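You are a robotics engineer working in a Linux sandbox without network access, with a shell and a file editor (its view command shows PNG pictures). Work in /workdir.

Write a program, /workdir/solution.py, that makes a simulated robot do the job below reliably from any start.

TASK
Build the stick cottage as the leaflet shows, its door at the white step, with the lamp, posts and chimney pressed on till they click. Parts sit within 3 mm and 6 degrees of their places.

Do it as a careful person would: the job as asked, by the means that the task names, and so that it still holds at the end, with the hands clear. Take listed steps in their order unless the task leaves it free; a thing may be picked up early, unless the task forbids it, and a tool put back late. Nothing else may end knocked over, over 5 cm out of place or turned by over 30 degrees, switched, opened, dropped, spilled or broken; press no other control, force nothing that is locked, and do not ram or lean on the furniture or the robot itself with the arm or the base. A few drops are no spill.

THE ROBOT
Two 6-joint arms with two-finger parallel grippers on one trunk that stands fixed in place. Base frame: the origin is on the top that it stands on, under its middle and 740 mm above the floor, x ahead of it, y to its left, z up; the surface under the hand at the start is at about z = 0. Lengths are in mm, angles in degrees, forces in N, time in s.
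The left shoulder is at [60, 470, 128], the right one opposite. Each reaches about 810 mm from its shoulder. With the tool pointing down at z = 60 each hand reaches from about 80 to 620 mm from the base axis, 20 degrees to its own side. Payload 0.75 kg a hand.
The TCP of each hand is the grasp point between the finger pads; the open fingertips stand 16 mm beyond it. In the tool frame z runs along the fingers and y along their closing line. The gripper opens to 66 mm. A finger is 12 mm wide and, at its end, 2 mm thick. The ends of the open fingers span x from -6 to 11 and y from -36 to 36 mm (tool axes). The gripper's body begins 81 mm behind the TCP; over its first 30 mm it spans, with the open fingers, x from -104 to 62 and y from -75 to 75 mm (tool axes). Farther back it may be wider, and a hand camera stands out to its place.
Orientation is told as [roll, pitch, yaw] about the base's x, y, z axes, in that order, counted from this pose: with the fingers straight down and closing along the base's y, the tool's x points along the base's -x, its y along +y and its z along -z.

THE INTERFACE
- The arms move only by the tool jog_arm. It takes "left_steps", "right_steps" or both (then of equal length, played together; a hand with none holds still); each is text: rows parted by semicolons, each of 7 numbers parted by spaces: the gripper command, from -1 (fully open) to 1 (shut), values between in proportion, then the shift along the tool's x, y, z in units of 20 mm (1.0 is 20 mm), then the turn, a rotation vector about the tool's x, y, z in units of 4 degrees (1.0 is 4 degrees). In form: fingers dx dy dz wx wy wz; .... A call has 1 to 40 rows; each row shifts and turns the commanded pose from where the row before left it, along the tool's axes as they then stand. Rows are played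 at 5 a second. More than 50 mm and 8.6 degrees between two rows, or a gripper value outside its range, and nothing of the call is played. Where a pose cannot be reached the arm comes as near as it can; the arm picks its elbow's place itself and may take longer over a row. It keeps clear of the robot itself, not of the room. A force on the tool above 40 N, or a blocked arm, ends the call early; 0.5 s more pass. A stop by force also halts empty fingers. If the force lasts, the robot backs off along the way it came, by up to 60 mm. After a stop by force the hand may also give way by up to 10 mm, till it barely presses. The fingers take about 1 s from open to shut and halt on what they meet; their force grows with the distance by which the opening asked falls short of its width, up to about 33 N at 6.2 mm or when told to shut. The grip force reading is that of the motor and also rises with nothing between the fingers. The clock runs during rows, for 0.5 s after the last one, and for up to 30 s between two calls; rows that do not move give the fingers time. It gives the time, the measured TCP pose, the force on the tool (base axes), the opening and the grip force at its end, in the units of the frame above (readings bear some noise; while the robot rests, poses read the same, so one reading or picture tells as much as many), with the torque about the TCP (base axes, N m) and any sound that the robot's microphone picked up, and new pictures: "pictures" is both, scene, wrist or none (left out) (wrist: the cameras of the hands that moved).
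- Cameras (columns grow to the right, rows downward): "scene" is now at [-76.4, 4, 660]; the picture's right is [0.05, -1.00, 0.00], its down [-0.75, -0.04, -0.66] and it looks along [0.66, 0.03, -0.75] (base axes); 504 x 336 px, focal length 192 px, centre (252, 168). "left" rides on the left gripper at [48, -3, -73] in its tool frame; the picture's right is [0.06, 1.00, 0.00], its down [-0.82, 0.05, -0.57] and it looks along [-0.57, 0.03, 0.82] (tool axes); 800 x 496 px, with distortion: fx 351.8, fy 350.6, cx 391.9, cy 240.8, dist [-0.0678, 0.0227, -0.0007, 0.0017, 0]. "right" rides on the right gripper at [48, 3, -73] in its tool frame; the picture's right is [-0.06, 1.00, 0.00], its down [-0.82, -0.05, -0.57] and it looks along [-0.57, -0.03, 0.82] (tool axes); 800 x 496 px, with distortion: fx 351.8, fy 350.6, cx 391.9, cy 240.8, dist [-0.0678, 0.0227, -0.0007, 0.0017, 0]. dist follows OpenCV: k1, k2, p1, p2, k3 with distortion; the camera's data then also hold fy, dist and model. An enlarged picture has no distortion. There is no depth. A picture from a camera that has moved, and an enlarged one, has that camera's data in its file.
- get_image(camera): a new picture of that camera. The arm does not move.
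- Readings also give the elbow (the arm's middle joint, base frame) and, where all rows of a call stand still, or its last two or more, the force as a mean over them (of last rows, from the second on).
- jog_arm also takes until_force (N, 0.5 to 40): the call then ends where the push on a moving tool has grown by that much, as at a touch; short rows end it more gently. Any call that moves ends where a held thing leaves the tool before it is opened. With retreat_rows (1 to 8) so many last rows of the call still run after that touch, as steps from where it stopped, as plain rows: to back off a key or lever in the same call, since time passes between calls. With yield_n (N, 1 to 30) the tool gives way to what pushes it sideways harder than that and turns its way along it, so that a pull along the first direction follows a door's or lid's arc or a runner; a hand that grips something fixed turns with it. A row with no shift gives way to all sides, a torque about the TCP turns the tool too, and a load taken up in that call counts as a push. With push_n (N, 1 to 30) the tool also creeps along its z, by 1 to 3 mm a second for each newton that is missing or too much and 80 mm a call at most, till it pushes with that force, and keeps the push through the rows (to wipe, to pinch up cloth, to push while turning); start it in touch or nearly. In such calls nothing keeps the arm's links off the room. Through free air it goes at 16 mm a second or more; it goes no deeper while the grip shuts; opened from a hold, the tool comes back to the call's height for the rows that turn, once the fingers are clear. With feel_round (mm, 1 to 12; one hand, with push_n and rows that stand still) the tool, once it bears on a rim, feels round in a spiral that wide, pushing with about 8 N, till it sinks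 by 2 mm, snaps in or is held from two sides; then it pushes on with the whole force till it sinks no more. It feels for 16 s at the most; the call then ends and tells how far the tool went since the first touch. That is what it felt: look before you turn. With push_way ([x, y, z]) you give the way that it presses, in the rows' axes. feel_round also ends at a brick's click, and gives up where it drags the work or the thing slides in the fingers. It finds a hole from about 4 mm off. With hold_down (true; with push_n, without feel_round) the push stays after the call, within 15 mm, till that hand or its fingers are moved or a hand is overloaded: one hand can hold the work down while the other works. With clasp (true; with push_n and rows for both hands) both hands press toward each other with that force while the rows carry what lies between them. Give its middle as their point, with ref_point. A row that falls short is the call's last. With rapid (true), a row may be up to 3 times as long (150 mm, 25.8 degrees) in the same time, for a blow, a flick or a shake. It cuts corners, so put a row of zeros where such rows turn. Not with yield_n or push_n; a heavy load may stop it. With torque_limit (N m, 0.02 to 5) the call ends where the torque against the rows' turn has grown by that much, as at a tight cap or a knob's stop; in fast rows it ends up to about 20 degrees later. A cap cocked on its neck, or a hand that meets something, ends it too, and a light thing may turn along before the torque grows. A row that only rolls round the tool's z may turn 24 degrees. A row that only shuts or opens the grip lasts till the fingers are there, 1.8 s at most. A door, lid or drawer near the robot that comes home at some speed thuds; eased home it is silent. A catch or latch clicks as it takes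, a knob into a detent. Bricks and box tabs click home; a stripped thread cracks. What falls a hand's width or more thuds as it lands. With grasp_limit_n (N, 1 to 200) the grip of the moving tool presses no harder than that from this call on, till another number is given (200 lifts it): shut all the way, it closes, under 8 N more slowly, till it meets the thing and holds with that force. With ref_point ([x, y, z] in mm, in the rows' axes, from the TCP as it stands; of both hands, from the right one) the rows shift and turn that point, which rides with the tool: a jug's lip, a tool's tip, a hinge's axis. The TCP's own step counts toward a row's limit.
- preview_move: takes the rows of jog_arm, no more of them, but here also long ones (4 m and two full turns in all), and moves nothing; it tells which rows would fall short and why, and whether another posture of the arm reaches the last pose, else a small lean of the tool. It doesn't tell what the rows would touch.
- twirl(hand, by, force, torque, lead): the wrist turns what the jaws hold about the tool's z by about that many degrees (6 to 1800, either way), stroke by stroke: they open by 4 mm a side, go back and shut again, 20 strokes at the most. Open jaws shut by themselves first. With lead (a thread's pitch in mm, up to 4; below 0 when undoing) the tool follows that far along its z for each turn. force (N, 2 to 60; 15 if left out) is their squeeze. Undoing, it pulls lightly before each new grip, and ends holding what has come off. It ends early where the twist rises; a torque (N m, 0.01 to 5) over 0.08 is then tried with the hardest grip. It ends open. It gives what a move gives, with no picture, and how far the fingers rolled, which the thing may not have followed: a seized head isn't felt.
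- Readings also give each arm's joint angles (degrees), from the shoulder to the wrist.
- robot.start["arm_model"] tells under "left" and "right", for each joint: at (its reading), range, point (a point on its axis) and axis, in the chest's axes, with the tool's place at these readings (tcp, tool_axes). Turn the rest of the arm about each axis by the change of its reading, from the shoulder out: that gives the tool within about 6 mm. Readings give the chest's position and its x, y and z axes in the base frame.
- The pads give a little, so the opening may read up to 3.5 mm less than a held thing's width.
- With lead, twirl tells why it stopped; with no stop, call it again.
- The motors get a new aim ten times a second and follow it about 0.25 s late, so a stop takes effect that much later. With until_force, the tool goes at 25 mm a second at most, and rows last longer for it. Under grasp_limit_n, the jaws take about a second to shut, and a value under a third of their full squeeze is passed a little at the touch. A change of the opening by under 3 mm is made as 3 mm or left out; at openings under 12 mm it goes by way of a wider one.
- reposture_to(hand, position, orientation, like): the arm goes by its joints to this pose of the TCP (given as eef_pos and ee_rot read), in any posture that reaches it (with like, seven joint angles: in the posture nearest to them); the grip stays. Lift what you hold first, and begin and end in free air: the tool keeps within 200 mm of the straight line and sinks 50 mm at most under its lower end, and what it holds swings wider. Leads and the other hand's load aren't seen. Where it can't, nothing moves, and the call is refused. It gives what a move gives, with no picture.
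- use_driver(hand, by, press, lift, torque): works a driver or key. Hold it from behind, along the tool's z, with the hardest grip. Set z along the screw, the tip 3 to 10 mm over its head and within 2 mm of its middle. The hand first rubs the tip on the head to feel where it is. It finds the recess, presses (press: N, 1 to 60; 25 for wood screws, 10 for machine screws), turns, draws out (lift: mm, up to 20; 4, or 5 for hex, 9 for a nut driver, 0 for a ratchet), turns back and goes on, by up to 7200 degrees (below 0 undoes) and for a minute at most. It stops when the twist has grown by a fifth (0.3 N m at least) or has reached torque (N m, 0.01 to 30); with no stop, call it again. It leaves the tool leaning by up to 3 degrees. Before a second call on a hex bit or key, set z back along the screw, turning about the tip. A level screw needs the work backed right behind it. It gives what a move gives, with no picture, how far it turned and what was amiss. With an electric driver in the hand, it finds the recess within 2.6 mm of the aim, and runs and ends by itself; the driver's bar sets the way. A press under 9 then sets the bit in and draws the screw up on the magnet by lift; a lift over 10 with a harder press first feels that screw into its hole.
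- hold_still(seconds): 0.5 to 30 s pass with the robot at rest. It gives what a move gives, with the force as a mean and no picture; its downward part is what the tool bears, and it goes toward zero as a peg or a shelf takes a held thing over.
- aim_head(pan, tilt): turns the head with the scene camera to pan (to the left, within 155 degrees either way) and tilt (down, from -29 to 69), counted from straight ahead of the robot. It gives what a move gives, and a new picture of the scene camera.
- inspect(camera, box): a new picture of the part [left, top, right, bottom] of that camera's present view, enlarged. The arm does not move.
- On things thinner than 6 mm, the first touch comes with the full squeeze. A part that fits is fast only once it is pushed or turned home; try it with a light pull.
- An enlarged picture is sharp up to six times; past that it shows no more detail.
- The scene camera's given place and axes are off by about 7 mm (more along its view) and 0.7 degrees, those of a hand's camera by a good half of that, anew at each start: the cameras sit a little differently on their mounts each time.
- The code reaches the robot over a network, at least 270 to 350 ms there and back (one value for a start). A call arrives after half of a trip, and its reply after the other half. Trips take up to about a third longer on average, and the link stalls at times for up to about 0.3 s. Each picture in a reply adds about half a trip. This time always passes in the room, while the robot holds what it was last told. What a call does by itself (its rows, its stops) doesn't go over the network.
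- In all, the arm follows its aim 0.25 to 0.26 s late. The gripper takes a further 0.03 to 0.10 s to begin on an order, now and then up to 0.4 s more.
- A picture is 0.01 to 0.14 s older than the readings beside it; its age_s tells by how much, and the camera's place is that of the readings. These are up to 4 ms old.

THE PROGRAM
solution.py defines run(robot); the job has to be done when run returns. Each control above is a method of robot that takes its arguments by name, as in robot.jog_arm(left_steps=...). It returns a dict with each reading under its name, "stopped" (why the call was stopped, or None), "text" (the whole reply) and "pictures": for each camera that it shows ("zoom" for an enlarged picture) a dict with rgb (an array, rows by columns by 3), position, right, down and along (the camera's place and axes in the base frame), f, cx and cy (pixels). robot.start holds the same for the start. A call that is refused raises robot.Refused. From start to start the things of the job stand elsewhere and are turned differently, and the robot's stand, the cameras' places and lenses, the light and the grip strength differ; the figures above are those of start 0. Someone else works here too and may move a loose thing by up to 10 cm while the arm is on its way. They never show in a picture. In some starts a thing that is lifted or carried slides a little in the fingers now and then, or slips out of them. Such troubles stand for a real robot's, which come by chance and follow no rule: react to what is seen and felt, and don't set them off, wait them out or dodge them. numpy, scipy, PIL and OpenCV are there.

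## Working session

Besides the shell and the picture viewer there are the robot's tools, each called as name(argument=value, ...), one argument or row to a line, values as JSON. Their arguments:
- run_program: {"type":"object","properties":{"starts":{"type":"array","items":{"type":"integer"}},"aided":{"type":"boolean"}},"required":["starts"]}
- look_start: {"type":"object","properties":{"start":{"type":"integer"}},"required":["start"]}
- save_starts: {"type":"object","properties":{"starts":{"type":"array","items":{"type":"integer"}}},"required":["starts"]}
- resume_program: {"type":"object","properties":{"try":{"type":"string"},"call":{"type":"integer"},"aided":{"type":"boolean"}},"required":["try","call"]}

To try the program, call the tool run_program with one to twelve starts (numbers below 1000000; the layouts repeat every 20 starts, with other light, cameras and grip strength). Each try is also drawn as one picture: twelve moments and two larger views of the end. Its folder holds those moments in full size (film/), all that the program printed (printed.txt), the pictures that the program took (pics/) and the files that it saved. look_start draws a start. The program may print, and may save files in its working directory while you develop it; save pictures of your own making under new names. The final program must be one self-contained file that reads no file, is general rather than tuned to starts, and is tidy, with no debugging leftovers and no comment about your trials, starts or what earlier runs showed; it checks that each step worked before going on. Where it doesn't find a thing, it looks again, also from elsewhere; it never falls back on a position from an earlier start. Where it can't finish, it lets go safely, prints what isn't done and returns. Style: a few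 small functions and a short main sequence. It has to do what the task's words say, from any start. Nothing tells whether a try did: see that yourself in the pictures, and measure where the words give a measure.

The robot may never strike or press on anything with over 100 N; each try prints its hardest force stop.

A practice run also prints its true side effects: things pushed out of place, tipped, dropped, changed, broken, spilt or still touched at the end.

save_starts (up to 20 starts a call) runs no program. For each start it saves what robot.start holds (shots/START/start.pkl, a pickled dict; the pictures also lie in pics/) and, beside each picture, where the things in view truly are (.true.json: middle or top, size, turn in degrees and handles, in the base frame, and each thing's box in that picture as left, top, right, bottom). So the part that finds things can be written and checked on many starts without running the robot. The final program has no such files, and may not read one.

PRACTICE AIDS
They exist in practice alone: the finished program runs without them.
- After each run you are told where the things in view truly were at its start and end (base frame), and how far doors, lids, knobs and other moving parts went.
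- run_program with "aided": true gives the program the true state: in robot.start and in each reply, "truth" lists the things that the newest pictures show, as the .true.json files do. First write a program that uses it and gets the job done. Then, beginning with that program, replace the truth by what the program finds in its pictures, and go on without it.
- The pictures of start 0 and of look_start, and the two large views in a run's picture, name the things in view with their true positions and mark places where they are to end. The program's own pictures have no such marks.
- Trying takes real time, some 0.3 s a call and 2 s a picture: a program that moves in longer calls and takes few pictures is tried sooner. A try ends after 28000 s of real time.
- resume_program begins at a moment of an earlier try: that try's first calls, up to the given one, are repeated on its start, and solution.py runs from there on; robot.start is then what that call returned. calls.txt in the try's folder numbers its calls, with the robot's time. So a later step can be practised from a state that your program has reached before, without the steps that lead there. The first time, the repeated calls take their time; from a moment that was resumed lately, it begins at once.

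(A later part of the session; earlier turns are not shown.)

```bash
cd /workdir && ls && ls dev runs | head -120 && wc -l dev/p*.py dev/hooks.py && cat mk lg
```

```text
dev
dev_bak_0930
lg
mk
pics
py
runs
shots
solution.py
start0
dev:
arm0.py
base0.py
dbg.py
e1.py
e2.py
e3.py
e4.py
e5.py
e6.py
e_lib.py
exp_servo.py
geo.py
hooks.py
kin0.py
lib0.py
load.py
mont.py
p1_geometry.py
p2_shapes.py
p3_vision.py
p4_hand.py
p5_site.py
p6_job.py
pic.py
plot.py
v1.py
vis0.py
x1.py
x2.py
x3.py

runs:
002_start1
003_start0
004_start0
005_start0
006_start0
006_start1
006_start5
007_start5
008_start5
009_start5
010_start5
011_start5
012_start5
013_start5
014_start5
015_start19
015_start3
015_start5
016_start5
017_start3
017_start5
018_start5
021_start15
021_start19
021_start3
021_start4
022_start15
022_start3
023_start15
023_start3
023_start4
024_start15
024_start3
025_start15
025_start3
025_start4
026_start4
027_start15
028_start15
028_start4
   53 dev/p1_geometry.py
   61 dev/p2_shapes.py
  266 dev/p3_vision.py
  251 dev/p4_hand.py
  165 dev/p5_site.py
  201 dev/p6_job.py
    4 dev/pic.py
   16 dev/plot.py
   44 dev/hooks.py
 1061 total
#!/bin/bash
cd /workdir/dev; cat p1_geometry.py p2_shapes.py p3_vision.py p4_hand.py hooks.py p5_site.py p6_job.py > v1.py; cat v1.py "$@" > ../solution.py
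#!/bin/bash
# condensed log
python3 - "$@" <<'P'
import sys,re
for d in sys.argv[1:]:
    print('#####',d); n=0; m=0; out=''
    for l in open(f'/workdir/runs/{d}/printed.txt'):
        l=re.sub(r'\s+',' ',l).replace('[ ','[').strip()
        if l.startswith('by reading'): n+=1; continue
        if l.startswith('by sight'): m+=1; continue
        if l.startswith('plot'):
            if float(l.split()[-1])<0.42: out+=' {'+l+'}'
            continue
        if l.startswith('held change'):
            v=[float(x) for x in re.findall(r'-?\d+\.\d*',l)]
            if max(map(abs,v[:6]))>1.8 or v[6]<0.42: out+=' {'+l+'}'
            continue
        if n: out+=f' <{n}/{m}>'; n=m=0
        l=re.sub(r'-?\d+\.\d+',lambda x:x.group() if l.startswith(('seen','FINAL','held','plot')) and ']' not in l[x.end():] else f'{float(x.group()):.1f}',l)
        if l.startswith('====='): print(out); out=l[6:]+':'; continue
        if l.startswith('seen'): out+=' seen'+l.split(']')[1]; continue
        if l.startswith(('at grasp','ends','down','in by')) : continue
        if l.startswith(('press','ease')):
            v=[float(x) for x in re.findall(r'-?\d+\.\d*',l)]
            out+=f' p{v[0]:.0f}'+(f'({v[4]:.1f},{v[5]:.1f})' if abs(v[4])+abs(v[5])>2.5 else '') if l[0]=='p' else ''; continue
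        if l.startswith('!!'): out+=' !'+re.sub(r"!! \S+ (None )?|\['heard: |'\] w.*",'',l); continue
        if l.startswith(('in [','STIRRED')): out+=' '+' '.join(l.split()[:4])+']'; continue
        if l.startswith('FINAL'): out+=' FINAL '+l[l.index('['):]; continue
        out+=' | '+(l[:200] if not l.startswith('held') else l.split(']')[1])
    print(out)
P
```

```bash
cd /workdir && cat dev/p1_geometry.py dev/p2_shapes.py
```

```text
"""Builds the stick cottage: lamp, four posts, four walls, roof and chimney, in the leaflet's order.

All places are in the frame of the craft board (origin under its middle, x away from the robot, z up
from the table). The cameras find their own place from the grid printed on the board, and the parts
are measured by fitting their edges in the pictures.
"""
from functools import cache

import cv2
import numpy as np
from numpy.linalg import inv, norm
from scipy.signal import fftconvolve
from scipy.spatial import ConvexHull
from scipy.spatial.transform import Rotation


# ---------------------------------------------------------------- poses

def frame(turn=np.eye(3), place=(0, 0, 0)):
    pose = np.eye(4)
    pose[:3, :3], pose[:3, 3] = turn, place
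    return pose


def twist(v):
    """The pose for a shift (mm) and a rotation vector (degrees)."""
    return frame(Rotation.from_rotvec(v[3:], degrees=True).as_matrix(), v[:3])


def at(x=0, y=0, z=0, yaw=0):
    return twist([x, y, z, 0, 0, yaw])


def step(a, b):
    """The shift and rotation vector that lead from pose a to pose b, in a's axes."""
    d = inv(a) @ b
    return np.r_[d[:3, 3], Rotation.from_matrix(d[:3, :3]).as_rotvec(degrees=True)]


def apart(a, b):
    """The same in the axes that both poses are given in."""
    return (step(a, b).reshape(2, 3) @ a[:3, :3].T).ravel()


def shifted(pose, change):
    """The pose shifted, and turned about its own origin, along the axes that it is given in."""
    return frame(twist(change)[:3, :3] @ pose[:3, :3], pose[:3, 3] + change[:3])


def moved(pose, points):
    return np.asarray(points) @ pose[:3, :3].T + pose[:3, 3]


# ---------------------------------------------------------------- shapes

def block(x0, x1, y0, y1, z0, z1):
    return [[(x0, y0, z), (x1, y0, z), (x1, y1, z), (x0, y1, z)] for z in (z0, z1)]


def square(width, z0, z1, x=0, y=0):
    return block(x - width / 2, x + width / 2, y - width / 2, y + width / 2, z0, z1)


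def drum(*rims):
    angles = np.radians(np.arange(0, 360, 12))
    return [[(r * np.cos(a), r * np.sin(a), z) for a in angles] for r, z in rims]


class Shape:
    """Convex solids, each spanned by two rims, with points spread along their edges."""

    def __init__(self, *solids, spacing=2.5):
        self.solids = solids = [np.array(s, float) for s in solids]
        self.corners = np.vstack([s.reshape(-1, 3) for s in solids])
        self.planes = [np.unique(ConvexHull(s.reshape(-1, 3)).equations.round(5), axis=0) for s in solids]
        edges = [(a, b) for s in solids for rim in s for a, b in zip(rim, np.roll(rim, 1, 0))]
        edges += [pair for s in solids if s.shape[1] <= 4 for pair in zip(*s)]
        points, tangents = [], []
        for a, b in edges:
            count = int(np.ceil(norm(b - a) / spacing))
            points += [a + (b - a) * (i + 0.5) / count for i in range(count)]
            tangents += [(b - a) / norm(b - a)] * count
        self.points, self.tangents = np.array(points), np.array(tangents)

    def hides(self, pose, eye, points, margin=-0.2):
        """Which lines of sight from the eye to the points pass through the shape, grown by margin."""
        eye, points = moved(inv(pose), eye), moved(inv(pose), points)
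        hidden = np.zeros(len(points), bool)
        for planes in self.planes:
            rate = (points - eye) @ planes[:, :3].T + 1e-9
            cross = (margin - planes[:, 3] - planes[:, :3] @ eye) / rate
            enter, leave = np.where(rate < 0, cross, 0).max(1), np.where(rate > 0, cross, 1).min(1)
            hidden |= (0 < enter) & (enter < np.minimum(leave, 1))
        return hidden

    def gap(self, pose, points):
        """About how far the nearest of the points is from the shape; below zero inside it."""
        points = moved(inv(pose), points)
        return min((points @ planes[:, :3].T + planes[:, 3]).max(1).min() for planes in self.planes)


BOARD_HALF, BOARD_TOP = np.array([150, 370]), 19
GRID_PITCH, GRID_PHASE = 20, np.array([0, 10])
POST_RACKS = [(45, 125), (-45, 125), (45, 180), (-45, 180)]
WALL_RACKS = [(62, 305), (-55, 245), (62, -315), (-55, -315)]
RACKS = Shape(*[square(27, 19, 31, x, y) for x, y in POST_RACKS],
              *[block(x - 46, x + 46, y - 7.5, y + 7.5, 19, 31) for x, y in WALL_RACKS])
PLOT = Shape(square(132, 0, 14), block(-65, -50.5, -16, 16, 14, 17), spacing=4)
LAMP = Shape(drum((20, 0), (20, 17)), drum((16.5, 17), (9, 24)))
POST = Shape(square(16, 1, 10), square(8, 10, 80), *[square(5.5, 10, 80, x, y) for x in (-5.25, 5.25) for y in (-5.25, 5.25)])
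WALL = Shape(block(-40.5, 40.5, -2, 2, 0, 70))
CHIMNEY = Shape(square(17.6, 0, 27), square(20.6, 27, 30), spacing=1.5)
ROOF = Shape([[(-56, y, 7), (56, y, 7), (0, y, 45.5)] for y in (-54.5, 54.5)],
             block(-3, 3, -18.5, 54, 43, 61), square(24, 36, 51, 0, -31), square(7, 51, 60, 0, -31))
```

```bash
cd /workdir && cat dev/p3_vision.py
```

```text
# ---------------------------------------------------------------- vision

class View:
    """A picture with its lens; pose is the camera's place in the board's frame once that is known."""

    def __init__(self, picture, pose=None):
        self.rgb = np.asarray(picture["rgb"], np.float32)
        self.focal = picture["f"]
        self.lens = np.array([[self.focal, 0, picture["cx"]],
                              [0, picture.get("fy", self.focal), picture["cy"]], [0, 0, 1]], float)
        self.dist = np.array(picture.get("dist", np.zeros(5)), float)
        axes = np.array([picture["right"], picture["down"], picture["along"]]).T
        self.read = frame(Rotation.from_matrix(axes).as_matrix(), picture["position"])
        self.pose = self.read if pose is None else pose
        red, _, blue = cv2.split(cv2.GaussianBlur(self.rgb, (0, 0), 1.5))
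        blueness = np.where(red < 200, np.log((blue + 8) / (red + 8)), -1)
        self.warmth = np.percentile(blueness, 98.5) - blueness
        self.blue = self.warmth < 0.15
        soft = cv2.GaussianBlur(np.sqrt(self.rgb + 10), (0, 0), 0.8)
        self.slopes = [cv2.Scharr(soft, -1, *axis) / 32 for axis in ((1, 0), (0, 1))]

    def pixels(self, points):
        """Where points of the board's frame show; those out of view lie far off the picture."""
        p = moved(inv(self.pose), points)
        x, y = np.clip(p[:, :2] / np.maximum(p[:, 2:], 1e-3), -1.6, 1.6).T
        k1, k2, p1, p2, k3 = self.dist
        r = x * x + y * y
        gain = 1 + r * (k1 + r * (k2 + r * k3))
        bent = np.c_[x * gain + 2 * p1 * x * y + p2 * (r + 2 * x * x), y * gain + p1 * (r + 2 * y * y) + 2 * p2 * x * y]
        return bent * np.diag(self.lens)[:2] + self.lens[:2, 2]

    def rays(self, pixels):
        """Lines of sight in the camera's axes."""
        flat = cv2.undistortPointsIter(np.asarray(pixels, float).reshape(-1, 1, 2), self.lens, self.dist,
                                       None, None, (cv2.TERM_CRITERIA_COUNT, 12, 0)).reshape(-1, 2)
        return np.c_[flat, np.ones(len(flat))]

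    def on_level(self, pixels, z):
        """The points at height z that show at these pixels."""
        ways = self.rays(pixels) @ self.pose[:3, :3].T
        return self.pose[:3, 3] + ways * (z - self.pose[2, 3]) / np.minimum(ways[:, 2:], -1e-3)

    def samples(self, spacing):
        """Points at the board's height that show at evenly spread pixels, and how far their colour is from its blue."""
        rows, columns = np.mgrid[:self.rgb.shape[0]:spacing, :self.rgb.shape[1]:spacing].reshape(2, -1)
        return self.on_level(np.c_[columns, rows], BOARD_TOP), self.warmth[rows, columns]

    def inside(self, pixels, border=4):
        return ((pixels > border) & (pixels < np.array(self.rgb.shape[1::-1]) - 1 - border)).all(1)


def grid_pieces(view):
    """Pieces of the printed grid: rays to their points, the piece of each point, and the board axis
    that it runs along."""
    width = 1.4
    x = np.arange(-6, 7)
    bell = np.exp(-x * x / 2 / width ** 2) / (width * np.sqrt(2 * np.pi))
    kernels = [bell, bell * x / width ** 2, bell * (x * x - bell @ (x * x)) / width ** 4]
    grey = np.log(view.rgb.mean(2) + 10)
    gx, gy, xx, yy, xy = [cv2.sepFilter2D(grey, -1, kernels[i], kernels[j])
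                          for i, j in ((1, 0), (0, 1), (2, 0), (0, 2), (1, 1))]
    unevenness = np.hypot((xx - yy) / 2, xy)
    ridge = np.maximum(unevenness - (xx + yy) / 2, 1e-9)
    angle = np.arctan2(2 * xy, xx - yy) / 2
    offset = (gy * np.cos(angle) - gx * np.sin(angle)) / ridge
    board = cv2.erode(view.blue.astype(np.uint8), np.ones((7, 7)), borderValue=0) > 0
    if board.sum() < 3000:
        return None
    line = board & (abs(offset) < 0.55) & (ridge > 0.4 * np.percentile(ridge[board], 95)) & (unevenness > 0.35 * ridge)
    rows, columns = np.nonzero(line)
    tangent = np.c_[np.cos(angle[line]), np.sin(angle[line])]
    pixels = np.c_[columns, rows] + tangent[:, ::-1] * [-1, 1] * offset[line][:, None]
    rays = view.rays(pixels)
    normals = np.cross(rays, view.rays(pixels + tangent)) @ view.pose[:3, :3].T
    along = (abs(normals[:, 1]) < abs(normals[:, 0])).astype(int)
    piece = np.zeros(len(rays), int)
    for axis in (0, 1):
        spots = rows[along == axis], columns[along == axis]
        mask = np.zeros(line.shape, np.uint8)
        mask[spots] = 1
        piece[along == axis] = 2 * cv2.connectedComponents(cv2.dilate(mask, np.ones((2, 2))))[1][spots] + axis
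    long = np.bincount(piece)[piece] >= 10
    return (rays[long], np.unique(piece[long], return_inverse=True)[1], along[long]) if long.sum() > 200 else None


def lock_on_grid(pose, rays, piece, along):
    """A rough camera pose, up to whole cells: its turn from the lines' directions, its height from their
    spacing and its place from their phase."""
    pose = pose.copy()
    moments = np.zeros((piece.max() + 1, 3, 3))
    np.add.at(moments, piece, rays[:, :, None] * rays[:, None, :])
    spread, axes = np.linalg.eigh(moments)
    ways = np.eye(3)[along[np.unique(piece, return_index=True)[1]]]
    trust = np.minimum(spread[:, 1] / np.percentile(spread[:, 1], 80), 1)
    for scale in (0.2, 0.15, 0.1, 0.07, 0.05, 0.03, 0.03, 0.02, 0.02):
        normals = axes[:, :, 0] @ pose[:3, :3].T
        miss, slope = (normals * ways).sum(1), np.cross(normals, ways)
        weighted = slope.T * trust / (1 + (miss / scale) ** 2) ** 2
        turn = np.linalg.solve(weighted @ slope + 1e-3 * np.eye(3), -weighted @ miss)
        pose[:3, :3] = Rotation.from_rotvec(turn).as_matrix() @ pose[:3, :3]
    some = slice(None, None, len(rays) // 500 + 1)
    heights = (pose[2, 3] - BOARD_TOP) * np.linspace(0.85, 1.15, 61)
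    found = []
    for tilt in np.mgrid[-3:4, -2:3].reshape(2, -1).T * 0.8:
        tilted = shifted(pose, np.r_[0, 0, 0, tilt, 0])
        sights = rays[some] @ tilted[:3, :3].T
        spots = (sights * np.eye(3)[1 - along[some]]).sum(1) / -sights[:, 2]
        waves = np.exp(2j * np.pi / GRID_PITCH * heights[:, None] * spots) @ np.eye(2)[1 - along[some]]
        best = abs(waves).sum(1).argmax()
        tilted[2, 3] = BOARD_TOP + heights[best]
        tilted[:2, 3] += wrapped(GRID_PHASE - np.angle(waves[best]) / 2 / np.pi * GRID_PITCH - pose[:2, 3])
        found.append((abs(waves[best]).sum(), tilted))
    return max(found, key=lambda each: each[0])[1]


def wrapped(length):
    return (length + GRID_PITCH / 2) % GRID_PITCH - GRID_PITCH / 2


def settle_on_grid(pose, rays, along, focal):
    """The camera pose near this one that puts the points on the grid, the share of them that it does, and
    its covariance (mm and degrees, in the board's axes)."""
    across = np.eye(3)[1 - along]
    for scale in (5, 4, 3, 2, 1.5, 1, 1, 0.7, 0.7, 0.7):
        sights = rays @ pose[:3, :3].T
        depth = (BOARD_TOP - pose[2, 3]) / sights[:, 2]
        spots = sights * depth[:, None]
        slope = across - np.outer((sights * across).sum(1) / sights[:, 2], [0, 0, 1])
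        in_pixels = focal / depth / norm(slope, axis=1)
        miss = wrapped(((spots + pose[:3, 3]) * across).sum(1) - GRID_PHASE[1 - along]) * in_pixels
        slope = np.c_[slope, np.radians(np.cross(spots, slope))] * in_pixels[:, None]
        weighted = slope.T / (1 + (miss / scale) ** 2) ** 2
        spread = inv(weighted @ slope + 1e-3 * np.eye(6))
        pose = shifted(pose, -spread @ weighted @ miss)
    share = min(np.mean(abs(miss[along == axis]) < 1) if (along == axis).sum() > 40 else 0 for axis in (0, 1))
    return pose, share, 10 * spread


def cover(eye, spots, things, margin=0):
    """Which lines of sight these things, grown by margin, stand in."""
    return np.any([shape.hides(pose, eye, spots, margin) for shape, pose in things], axis=0)


def right_cell(view, things):
    """The shift by whole cells after which the blue in the picture lies where the board should be bare."""
    spots, warmth = view.samples(14)

    def wrongly_blue(shift):
        bare = spots[warmth < 0.15] + shift
        return np.sum((abs(bare[:, :2]) > BOARD_HALF).any(1) | cover(view.pose[:3, 3] + shift, bare, things)) + norm(shift) / 5

    return min((np.array([i, j, 0]) * GRID_PITCH for i in range(-2, 3) for j in range(-2, 3)), key=wrongly_blue)


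def locate(view, things=None):
    """Corrects the camera's pose by the grid and gives its covariance, or None if the grid isn't made out.
    With things to go by, the pose may be some cells off beforehand."""
    pieces = grid_pieces(view)
    if pieces is None:
        return None
    rays, _, along = pieces
    pose, share, spread = settle_on_grid(view.pose, rays, along, view.focal)
    if things or share < 0.8:
        pose, share, spread = settle_on_grid(lock_on_grid(view.pose, *pieces), rays, along, view.focal)
    view.share = share  #dbg
    if share < 0.8 or norm(step(view.pose, pose)[3:]) > 12:
        return None
    view.pose = pose
    if things:
        view.pose = at(*right_cell(view, things)) @ pose
    return spread


def enlarge(robot, camera, view, centre, radius):
    """An enlarged picture of the surroundings of a point, from the camera that took this view."""
    half = radius * view.focal / norm(centre - view.pose[:3, 3])
    size = np.array(view.rgb.shape[1::-1])
    half = np.minimum(half * size / size[1], size / 2)
    middle = np.clip(view.pixels([centre])[0], half, size - half)
    box = [int(edge) for edge in (*(middle - half), *(middle + half))]
    return View(robot.inspect(camera=camera, box=box)["pictures"]["zoom"], view.pose)


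def edge_marks(view, shape, pose, pivot, others, reach):
    """For each visible edge point: how it moves across its edge (pixels per mm and degree about the pivot),
    and the offsets and strengths of the picture's edges that lie within reach (mm) of it."""
    points, eye = moved(pose, shape.points), view.pose[:3, 3]
    pixels = view.pixels(points)
    tangent = view.pixels(moved(pose, shape.points + shape.tangents)) - pixels
    scale = view.focal / norm(points - eye, axis=1)
    seen = view.inside(pixels) & (norm(tangent, axis=1) > 0.12 * scale) & ~shape.hides(pose, eye, points)
    for other, place in others:
        seen &= ~other.hides(place, eye, points)
    if not seen.any():
        return np.zeros((0, 6)), np.zeros((0, 6)), np.zeros((0, 6))
    points, pixels, tangent = points[seen], pixels[seen], tangent[seen] / norm(tangent[seen], axis=1)[:, None]
    normal = tangent[:, ::-1] * [-1, 1]
    slope = np.array([((view.pixels(moved(pivot @ twist(0.1 * unit) @ inv(pivot), points)) - pixels) * normal).sum(1) / 0.1
                      for unit in np.eye(6)]).T
    span = int(np.clip(reach * scale[seen].mean(), 5, 40))
    path = (pixels[:, None] + np.arange(-span, span + 1)[:, None] * normal[:, None]).astype(np.float32)
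    gx, gy = [cv2.remap(s, path[..., 0], path[..., 1], cv2.INTER_LINEAR) for s in view.slopes]
    across, lengthwise = [norm(gx * d[:, :1, None] + gy * d[:, 1:, None], axis=2) for d in (normal, tangent)]
    before, here, after = across[:, :-2], across[:, 1:-1], across[:, 2:]
    strength = np.maximum(here - 1.5 * lengthwise[:, 1:-1] - 0.05, 0) * ((here > before) & (here >= after))
    offset = np.arange(1 - span, span) + (before - after) / np.minimum(2 * (before - 2 * here + after), -1e-6)
    best = np.argsort(-strength, axis=1)[:, :6]
    strength = np.take_along_axis(strength, best, 1)
    return slope, np.take_along_axis(offset, best, 1).clip(-span, span), strength / (strength + 0.4)


def fit(shape, pose, doubt, views, others=(), pivot=np.eye(4)):
    """Fits the shape's edges to the views. doubt is how far it may lie from pose (mm and degrees, along the
    axes of pivot, a frame on the shape). Gives the pose, and the share of its edges that were found there."""
    doubt, change, share = np.array(doubt, float), np.zeros(6), 0
    first = pose
    for tries, widths in ((80, (5, 3.5, 2.5, 1.8, 1.3, 1, 1)), (1, (1.5, 1, 0.8, 0.8)), (1, (1, 0.7, 0.7))):
        reach = 2 + (tries > 1) * 2 * (doubt[:3].max() + doubt[3:].max() / 2)
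        marks = [edge_marks(view, shape, pose, pose @ pivot, others, reach) for view in views]
        slope, offset, strength = map(np.vstack, zip(*marks))
        if len(slope) < 12:
            return first, 0
        trials = np.random.default_rng(0).normal(size=(tries, 6)) * doubt * np.linspace(0, 1.3, tries)[:, None]
        for width in widths:
            match = strength * np.exp(-0.5 * ((offset - (trials @ slope.T)[..., None]) / width) ** 2)
            total = match.sum(2) + 0.08
            weighted = slope.T * (match.sum(2) / total)[:, None] * 0.3 / width ** 2
            pull = ((match * offset).sum(2) / total) @ slope * 0.3 / width ** 2 - change / doubt ** 2
            trials = np.linalg.solve(weighted @ slope + np.diag(doubt ** -2), pull[..., None])[..., 0]
        best = (0.3 * np.log(total).sum(1) - 0.5 * (((trials + change) / doubt) ** 2).sum(1)).argmax()
        change, share = change + trials[best], np.mean(total[best] > 0.2)
        pose = pose @ pivot @ twist(trials[best]) @ inv(pivot)
    return pose, share


def evidence(view, others, spacing):
    """Spots on the board with 1 where something that is none of the others hides it, and -1 where it is bare."""
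    spots, warmth = view.samples(spacing)
    unknown = (abs(spots[:, :2]) < BOARD_HALF - 4).all(1) & ~cover(view.pose[:3, 3], spots, others, 2.5)
    return spots, np.where(warmth < 0.15, -1, unknown & (warmth > 0.42))


def misfit(view, shape, pose, others):
    """The share of the picture around the shape that doesn't go with its outline."""
    spots, sign = evidence(view, others, 5)
    inner, outer, near = [shape.hides(pose, view.pose[:3, 3], spots, margin) for margin in (-1.5, 1.5, 8)]
    return np.sum(inner & (sign < 0) | near & ~outer & (sign > 0)) / max(np.sum(near & (sign != 0)), 1)


def search(view, shape, poses, others):
    """Slides the shape's outline in each of the poses over what the others don't account for. Gives the poses
    shifted to where they cover most of it."""
    spacing = 2
    spots, sign = evidence(view, others, spacing)
    size = -(-np.array(view.rgb.shape[:2]) // spacing)
    found = []
    for pose in poses:
        for _ in range(2):
            outline = shape.hides(pose, view.pose[:3, 3], spots).reshape(size).astype(np.float32)
            match = fftconvolve(sign.reshape(size), outline[::-1, ::-1])
            shift = (np.unravel_index(match.argmax(), match.shape) - size + 1)[::-1] * spacing
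            middle = moved(pose, shape.corners.mean(0))
            pose = at(*view.on_level(view.pixels([middle]) + shift, middle[2])[0] - middle) @ pose
        found.append((match.max(), pose))
    best = max(score for score, _ in found)
    return [pose for score, pose in found if score > max(0.85 * best, 10)]
```

```bash
cd /workdir && cat dev/p4_hand.py dev/hooks.py
```

```text
# ---------------------------------------------------------------- arms

JOINTS = [0, 1, 3, 4, 5, 6]
SAG = np.array([0, 0.8, 0.6, 0, 0, 0])
STIFFNESS = np.array([80, 265, 227, 45, 60, 14])
FRICTION = np.array([0.42, 2.8, 1.3, 0.12, 0.21, 0.08])
DOWN = frame(np.diag([-1, 1, -1]))
TIP = at(3.3, 0, 16.4)
WIDE = 66


def finger_solids(opening, length):
    t, w = length / 37.5, opening / 2
    rims = (-5, 5, w, w + 1.5, 0), (-5 - 12 * t, 5 + 7.6 * t, w + 3 * t, w + 1.5 + 15.8 * t, -length)
    return [[[(x0, side * y0, z), (x1, side * y0, z), (x1, side * y1, z), (x0, side * y1, z)] for x0, x1, y0, y1, z in rims]
            for side in (-1, 1)]


@cache
def gripper(opening):
    """Fingers, slides, body and camera, in the frame of the point between the fingertips."""
    slides = [block(-30, 23, side * (opening / 2 + 3), side * (opening / 2 + 33), -98, -55) for side in (-1, 1)]
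    return Shape(*finger_solids(opening, 60), *slides, block(-107, 59, -75, 75, -130, -98), block(30, 65, -22, 22, -120, -94), spacing=5)


class Chain:
    """The kinematics of one arm, up to the point between the fingertips, in the base frame."""

    def __init__(self, model, chest):
        self.zero, self.range, self.point, self.axis = [np.array(model[key], float)[JOINTS]
                                                        for key in ("at", "range", "point", "axis")]
        self.point += chest
        self.axis /= norm(self.axis, axis=1)[:, None]
        axes = Rotation.from_matrix(np.transpose(model["tool_axes"])).as_matrix()
        self.tip = frame(axes, np.add(model["tcp"], chest)) @ TIP

    def forward(self, angles):
        """The pose, and how it changes with each joint."""
        pose, axes, points = np.eye(4), [], []
        turns = Rotation.from_rotvec(self.axis * (angles - self.zero)[:, None], degrees=True).as_matrix()
        for axis, point, turn in zip(self.axis, self.point, turns):
            axes.append(pose[:3, :3] @ axis)
            points.append(moved(pose, point))
            pose = pose @ frame(turn, point - turn @ point)
        pose = pose @ self.tip
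        return pose, np.radians(np.c_[np.cross(axes, pose[:3, 3] - points), axes].T)

    def solve(self, goal, angles):
        """The joint angles near these that reach the goal, or None."""
        for _ in range(25):
            pose, slope = self.forward(angles)
            miss = np.r_[goal[:3, 3] - pose[:3, 3], Rotation.from_matrix(goal[:3, :3] @ pose[:3, :3].T).as_rotvec()]
            change = np.linalg.lstsq(slope, miss, rcond=None)[0]
            angles = (angles + change / max(1, abs(change).max() / 30)).clip(*self.range.T)
            if abs(change).max() < 0.01:
                return angles
        return None


def eased(count):
    t = np.arange(1, count + 1) / count
    return t - np.sin(2 * np.pi * t) / 4 / np.pi


def rows_for(way, mm, degrees):
    return int(np.ceil(max(norm(way[:3]) / mm, norm(way[3:]) / degrees, 0.01)))


class Hand:
    """One arm with its camera. Its pose is that of the fingertips, in the board's frame. The errors of its
    six joint readings and of the board's place are learnt from every picture of the grid."""

    def __init__(self, robot, name, base):
        self.robot, self.name, self.base = robot, name, base
        self.chain = Chain(robot.start["arm_model"][name], robot.start["chest position"])
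        self.opening, self.heading, self.other, self.clicks = WIDE, np.zeros(6), None, 0
        self.errors, self.doubt = np.zeros(9), np.diag([2, 0.7, 0.7, 3, 3, 3, 15, 15, 1]) ** 2
        self.note(robot.start)
        self.view = View(robot.start["pictures"][name])
        self.view.pose = inv(self.read) @ self.view.read
        fingers, _ = fit(Shape(*finger_solids(WIDE, 37.5)), np.eye(4), [3, 3, 3, 0.3, 0.3, 0.3], [self.view])
        self.eye = inv(fingers) @ self.view.pose

    def note(self, reply):
        self.reply, self.width = reply, reply[self.name + "_gripper_width"]
        turn = Rotation.from_euler("xyz", reply[self.name + "_ee_rot"], degrees=True).as_matrix()
        self.read = frame(turn, reply[self.name + "_eef_pos"]) @ DOWN @ TIP
        joints = np.array(reply[self.name + "_joint angles"])[JOINTS]
        finer = self.chain.solve(self.read, joints)
        self.angles = joints if finer is None else finer

    @property
    def pose(self):
        return self.pose_at(self.angles)

    @property
    def radius(self):
        return norm(self.read[:2, 3] - self.chain.point[1, :2])

    def pose_at(self, angles, more_error=0):
        errors = self.errors + more_error
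        return at(*errors[6:]) @ self.base @ self.chain.forward(angles + errors[:6])[0]

    def angles_for(self, pose, near=None):
        """The joint angles for a pose, near the given ones or else in the usual posture. None if out of reach."""
        pose = inv(at(*self.errors[6:]) @ self.base) @ pose
        if near is None:
            x, y = pose[:2, 3] - self.chain.point[1, :2]
            waist, yaw = np.degrees([np.arctan2(y, x), np.arctan2(-pose[1, 0], -pose[0, 0])]) * self.chain.axis[0, 2]
            near = np.array([waist, 20, 70, 0, 90, (waist - yaw + 180) % 360 - 180])
        angles = self.chain.solve(pose, near + self.errors[:6])
        return None if angles is None else angles - self.errors[:6]

    def elbow_at(self, pose):
        """How far the elbow is bent with the hand at this pose; below zero if the arm doesn't reach it well."""
        angles = self.angles_for(pose)
        return -1 if angles is None or abs(angles[5]) > 150 or abs(angles[4]) < 15 else angles[2]

    def raised(self, angles, z):
        """The joint angles with the fingertips taken up to z; at full stretch the shoulder alone does that."""
        pose = self.pose_at(angles)
        rise = max(z - pose[2, 3], 0)
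        upright = self.angles_for(at(z=rise) @ pose, angles)
        if upright is not None and upright[2] > 30:
            return upright
        return angles - np.eye(6)[1] * rise / abs(self.chain.forward(angles)[1][2, 1])

    def look(self, things=None):
        """A picture of the hand's camera, whose grid corrects the errors. Its place must be roughly known
        unless there are things to go by."""
        camera = self.pose @ self.eye
        self.view = View(self.robot.get_image(camera=self.name)["pictures"][self.name], camera)
        spread = locate(self.view, things)
        self.view.on_grid = False
        if spread is not None:
            miss = apart(camera, self.view.pose)
            slope = np.array([apart(camera, self.pose_at(self.angles, 0.01 * unit) @ self.eye) for unit in np.eye(9)]).T / 0.01
            weight = inv(slope @ self.doubt @ slope.T + spread + np.diag([0.2] * 3 + [0.06] * 3) ** 2)
            self.view.on_grid = miss @ weight @ miss < 150
            if miss @ weight @ miss > 40: print('      look', self.name, miss, np.sqrt(np.diag(spread)), round(miss @ weight @ miss, 1))  #dbg
        else: print('      no grid', self.name)  #dbg
        if self.view.on_grid:
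            gain = self.doubt @ slope.T @ weight
            self.errors = self.errors + gain @ miss
            self.doubt = self.doubt - gain @ slope @ self.doubt + np.diag([0.01] * 3 + [0.03] * 3 + [0.1] * 3) ** 2
        self.view.pose = self.pose @ self.eye
        return self.view

    def play(self, steps, **options):
        rows = [np.r_[1 - 2 * self.opening / WIDE, s[:3] / 20, s[3:] / 4] for s in steps]
        text = "; ".join(" ".join(f"{value:.5f}" for value in row) for row in rows)
        reply = self.robot.jog_arm(**{self.name + "_steps": text}, **options)
        self.note(reply)
        self.other.note(reply)
        self.clicks += reply["text"].count("snap") - reply["text"].count("pop")
        if reply['stopped'] or 'heard' in reply['text']: print('      !!', reply['time'], reply['stopped'], [l for l in reply['text'].split('\n') if 'heard' in l], 'w', self.width)  #dbg

    def grip(self, opening, **options):
        self.opening = opening
        self.play([np.zeros(6)] * 3, **options)

    def drive(self, aims, **options):
        """Plays the changes between these aims of the joints. False if it was stopped."""
        poses = [self.chain.forward(aim - SAG)[0] @ inv(TIP) for aim in aims]
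        steps = []
        for start, end in zip(poses, poses[1:]):
            way = step(start, end)
            count = rows_for(way, 45, 8)
            steps += [step(twist(way * i / count), twist(way * (i + 1) / count)) for i in range(count)]
        steps += [np.zeros(6)] * 2
        for first in range(0, len(steps), 40):
            self.play(steps[first:first + 40], **options)
            if self.reply["stopped"]:
                return False
        return True

    def follow(self, path, **options):
        """Moves through these joint angles. Each joint that turns back is led by its slack."""
        slack = np.array([0.3, 0.0013 * self.radius, 0.33, 0.15, 0.2, 0.33])
        turned, aims = self.angles, [self.angles + slack * self.heading]
        for angles in path:
            moving = abs(angles - turned) > 0.06
            self.heading, turned = np.where(moving, np.sign(angles - turned), self.heading), np.where(moving, angles, turned)
            aims.append(angles + slack * self.heading)
        return self.drive(aims, **options)

    def swing(self, *stops):
        """Moves by the joints through these angles."""
        path = [self.angles]
        for end in stops:
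            start = path[-1]
            path += [start + (end - start) * t for t in eased(rows_for(step(self.pose_at(start), self.pose_at(end)), 25, 5))]
        return self.follow(path[1:])

    def path(self, poses):
        path = [self.angles]
        for pose in poses:
            path.append(self.angles_for(pose, path[-1]))
            if path[-1] is None:
                raise Trouble(f"the {self.name} arm does not reach that far")
        return path[1:]

    def go(self, *goals, pace, **options):
        """Moves along straight lines, by about pace mm or degrees a row."""
        poses = [self.pose]
        for goal in goals:
            start, way = poses[-1], step(poses[-1], goal)
            poses += [start @ twist(way * t) for t in eased(rows_for(way, pace, pace))]
        return self.follow(self.path(poses[1:]), **options)

    def come_in(self, goal, way):
        """Backs off and eases in to the goal along way, every joint from the side that it will go on from.
        Friction then leaves the same error each time, which a second call takes out."""
        end, back = self.path([goal, at(*-12 * np.array(way)) @ goal])
        back = back - end
        aside = np.where(back > 0.3, 0.7, -0.7)
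        out = [self.angles + back / 2, end + back + aside / 2, end + back + aside, end + back + aside]
        was = self.angles, self.heading  #dbg
        done = self.follow(out + [end + back * t ** 1.6 + aside * max(1.25 * t - 0.25, 0) ** 1.6 for t in np.linspace(0.9, 0, 10)])
        LOG.append(('in', self.name, *was, end, back, self.angles, self.heading))  #dbg
        return done

    def felt(self):
        """The force on the fingertips that goes best with the joints' torques; those with little friction count most."""
        slope = np.degrees(self.chain.forward(self.angles)[1])
        force, torque = self.reply[self.name + "_contact_force"], self.reply[self.name + "_torque"]
        torque = torque - np.cross(self.read[:3, :3] @ TIP[:3, 3] / 1000, force)
        torques = force @ slope[:3] / 1000 + torque @ slope[3:]
        return np.linalg.lstsq((slope[:3] / 1000 / FRICTION).T, torques / FRICTION, rcond=None)[0]

    def push(self, forces):
        """Plays the changes between these forces (N) by bending the joints' springs."""
        bend = np.degrees(np.degrees(self.chain.forward(self.angles)[1][:3]) / 1000 / STIFFNESS)
        return self.drive(self.angles + forces @ bend)

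    def press(self, start, end):
        """Changes the downward push from start to end (N), and takes out the sideways push that has built up."""
        return self.push(np.linspace([0, 0, -start], [*self.felt()[:2].clip(-3, 3), -end], 3))

    def stir(self, force):
        """Pulls the fingertips to all sides in turn."""
        turn = np.linspace(0, 4 * np.pi, 17)
        return self.push(np.c_[np.cos(turn), np.sin(turn), 0 * turn] * force * np.minimum(turn, turn[::-1]).clip(0, 1)[:, None])


class Trouble(Exception):
    """The job can't go on."""


class Lost(Trouble):
    """The part isn't where it was thought to be."""


# ---------------------------------------------------------------- dev hooks
import pickle
np.set_printoptions(precision=2, suppress=True, linewidth=200)
LOG = []
def overlay(view,items,others=(),scale=1,crop=None,size=None):
    I=cv2.resize(view.rgb.astype(np.uint8),None,fx=scale,fy=scale,interpolation=cv2.INTER_CUBIC); allp=[]
    for (shape,pose),col in zip(items,[(0,255,0),(255,0,255),(0,255,255),(255,255,0)]*6):
        P=moved(pose,shape.points); eye=view.pose[:3,3]; ok=~shape.hides(pose,eye,P)
        for o,pl in others: ok&=~o.hides(pl,eye,P)
        px=view.pixels(P); ok&=view.inside(px); allp.append(px[ok])
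        for u in px[ok]: cv2.circle(I,tuple(int(round(x)) for x in ((u+.5)*scale-.5)*16),int(14*max(1,scale/2.5)),col,-1,cv2.LINE_AA,4)
    if crop and len(allp[0]):
        lo,hi=allp[0].min(0),allp[0].max(0); c=(lo+hi)/2*scale; r=max(hi-lo)*scale/2+crop*scale
        I=cv2.getRectSubPix(I,(int(2*r),int(2*r)),tuple(float(x) for x in c))
    if size: I=cv2.resize(I,(size,int(size*I.shape[0]/I.shape[1])),interpolation=cv2.INTER_AREA)
    return I
def snap(name,I): cv2.imwrite(name+'.png',I[...,::-1])
def six(p): return step(np.eye(4),p)
def state(tag,h):
    r=h.reply; extra=[l for l in r['text'].split('\n') if not l.startswith(('left_','right_','time','chest','head')) and 'joints allow' not in l]
    print(f"{tag} t={r['time']} {six(h.pose)[:3]} rot {six(h.pose@inv(DOWN))[3:]} F {r[h.name+'_contact_force']} w {h.width} g {r[h.name+'_grasp_force']} elbow {h.angles[2]:.0f}",r['stopped'] or '',' | '.join(extra)[:300])
VERBOSE = False
COUNT = [0]
def keep(name, views, items, others=()):
    COUNT[0] += 1
    I = [overlay(v, items, others) for v in views]
    I = [cv2.resize(i, (int(i.shape[1] * 496 / i.shape[0]), 496)) for i in I]
    cv2.imwrite(f'k{COUNT[0]:03d}_{name.replace(" ", "_")}.jpg', np.hstack(I)[..., ::-1], [1, 88])
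def dump(name, view, pose, others):
    COUNT[0] += 1
    d = {**view.__dict__, 'slopes': None, 'blue': None, 'rgb': view.rgb.astype(np.uint8)}
    pickle.dump((name, d, pose, [(s.solids, p) for s, p in others]), open(f'd{COUNT[0]:03d}_{name.replace(" ", "_")}.pkl', 'wb'))
def truth(site, keys):
    T = site.robot.get_image(camera='scene').get('truth', [])
    print('  truth', [(t['name'], t['centre'], t['yaw'], t['tilt']) for t in T if any(k in t['name'] for k in keys)])
def pack(view):
    return {**{k: view.__dict__[k] for k in ('focal', 'lens', 'dist', 'pose')}, 'rgb': cv2.imencode('.jpg', view.rgb.astype(np.uint8), [1, 96])[1]}
SETS = []
def collect(tag, site, part, views):
    SETS.append(dict(tag=tag, name=part.name, views=[pack(v) for v in views], pose=part.pose, base=part.base.name, plot=site.plot.pose,
                     parts=[(p.name, p.pose) for p in site.parts], built=list(site.built), hands=[(h.name, round(h.width), h.pose) for h in site.hands.values()], grasp=part.grasp, hand=part.hand))
    if tag == 'final': pickle.dump(SETS, open('sets.pkl', 'wb'))
```

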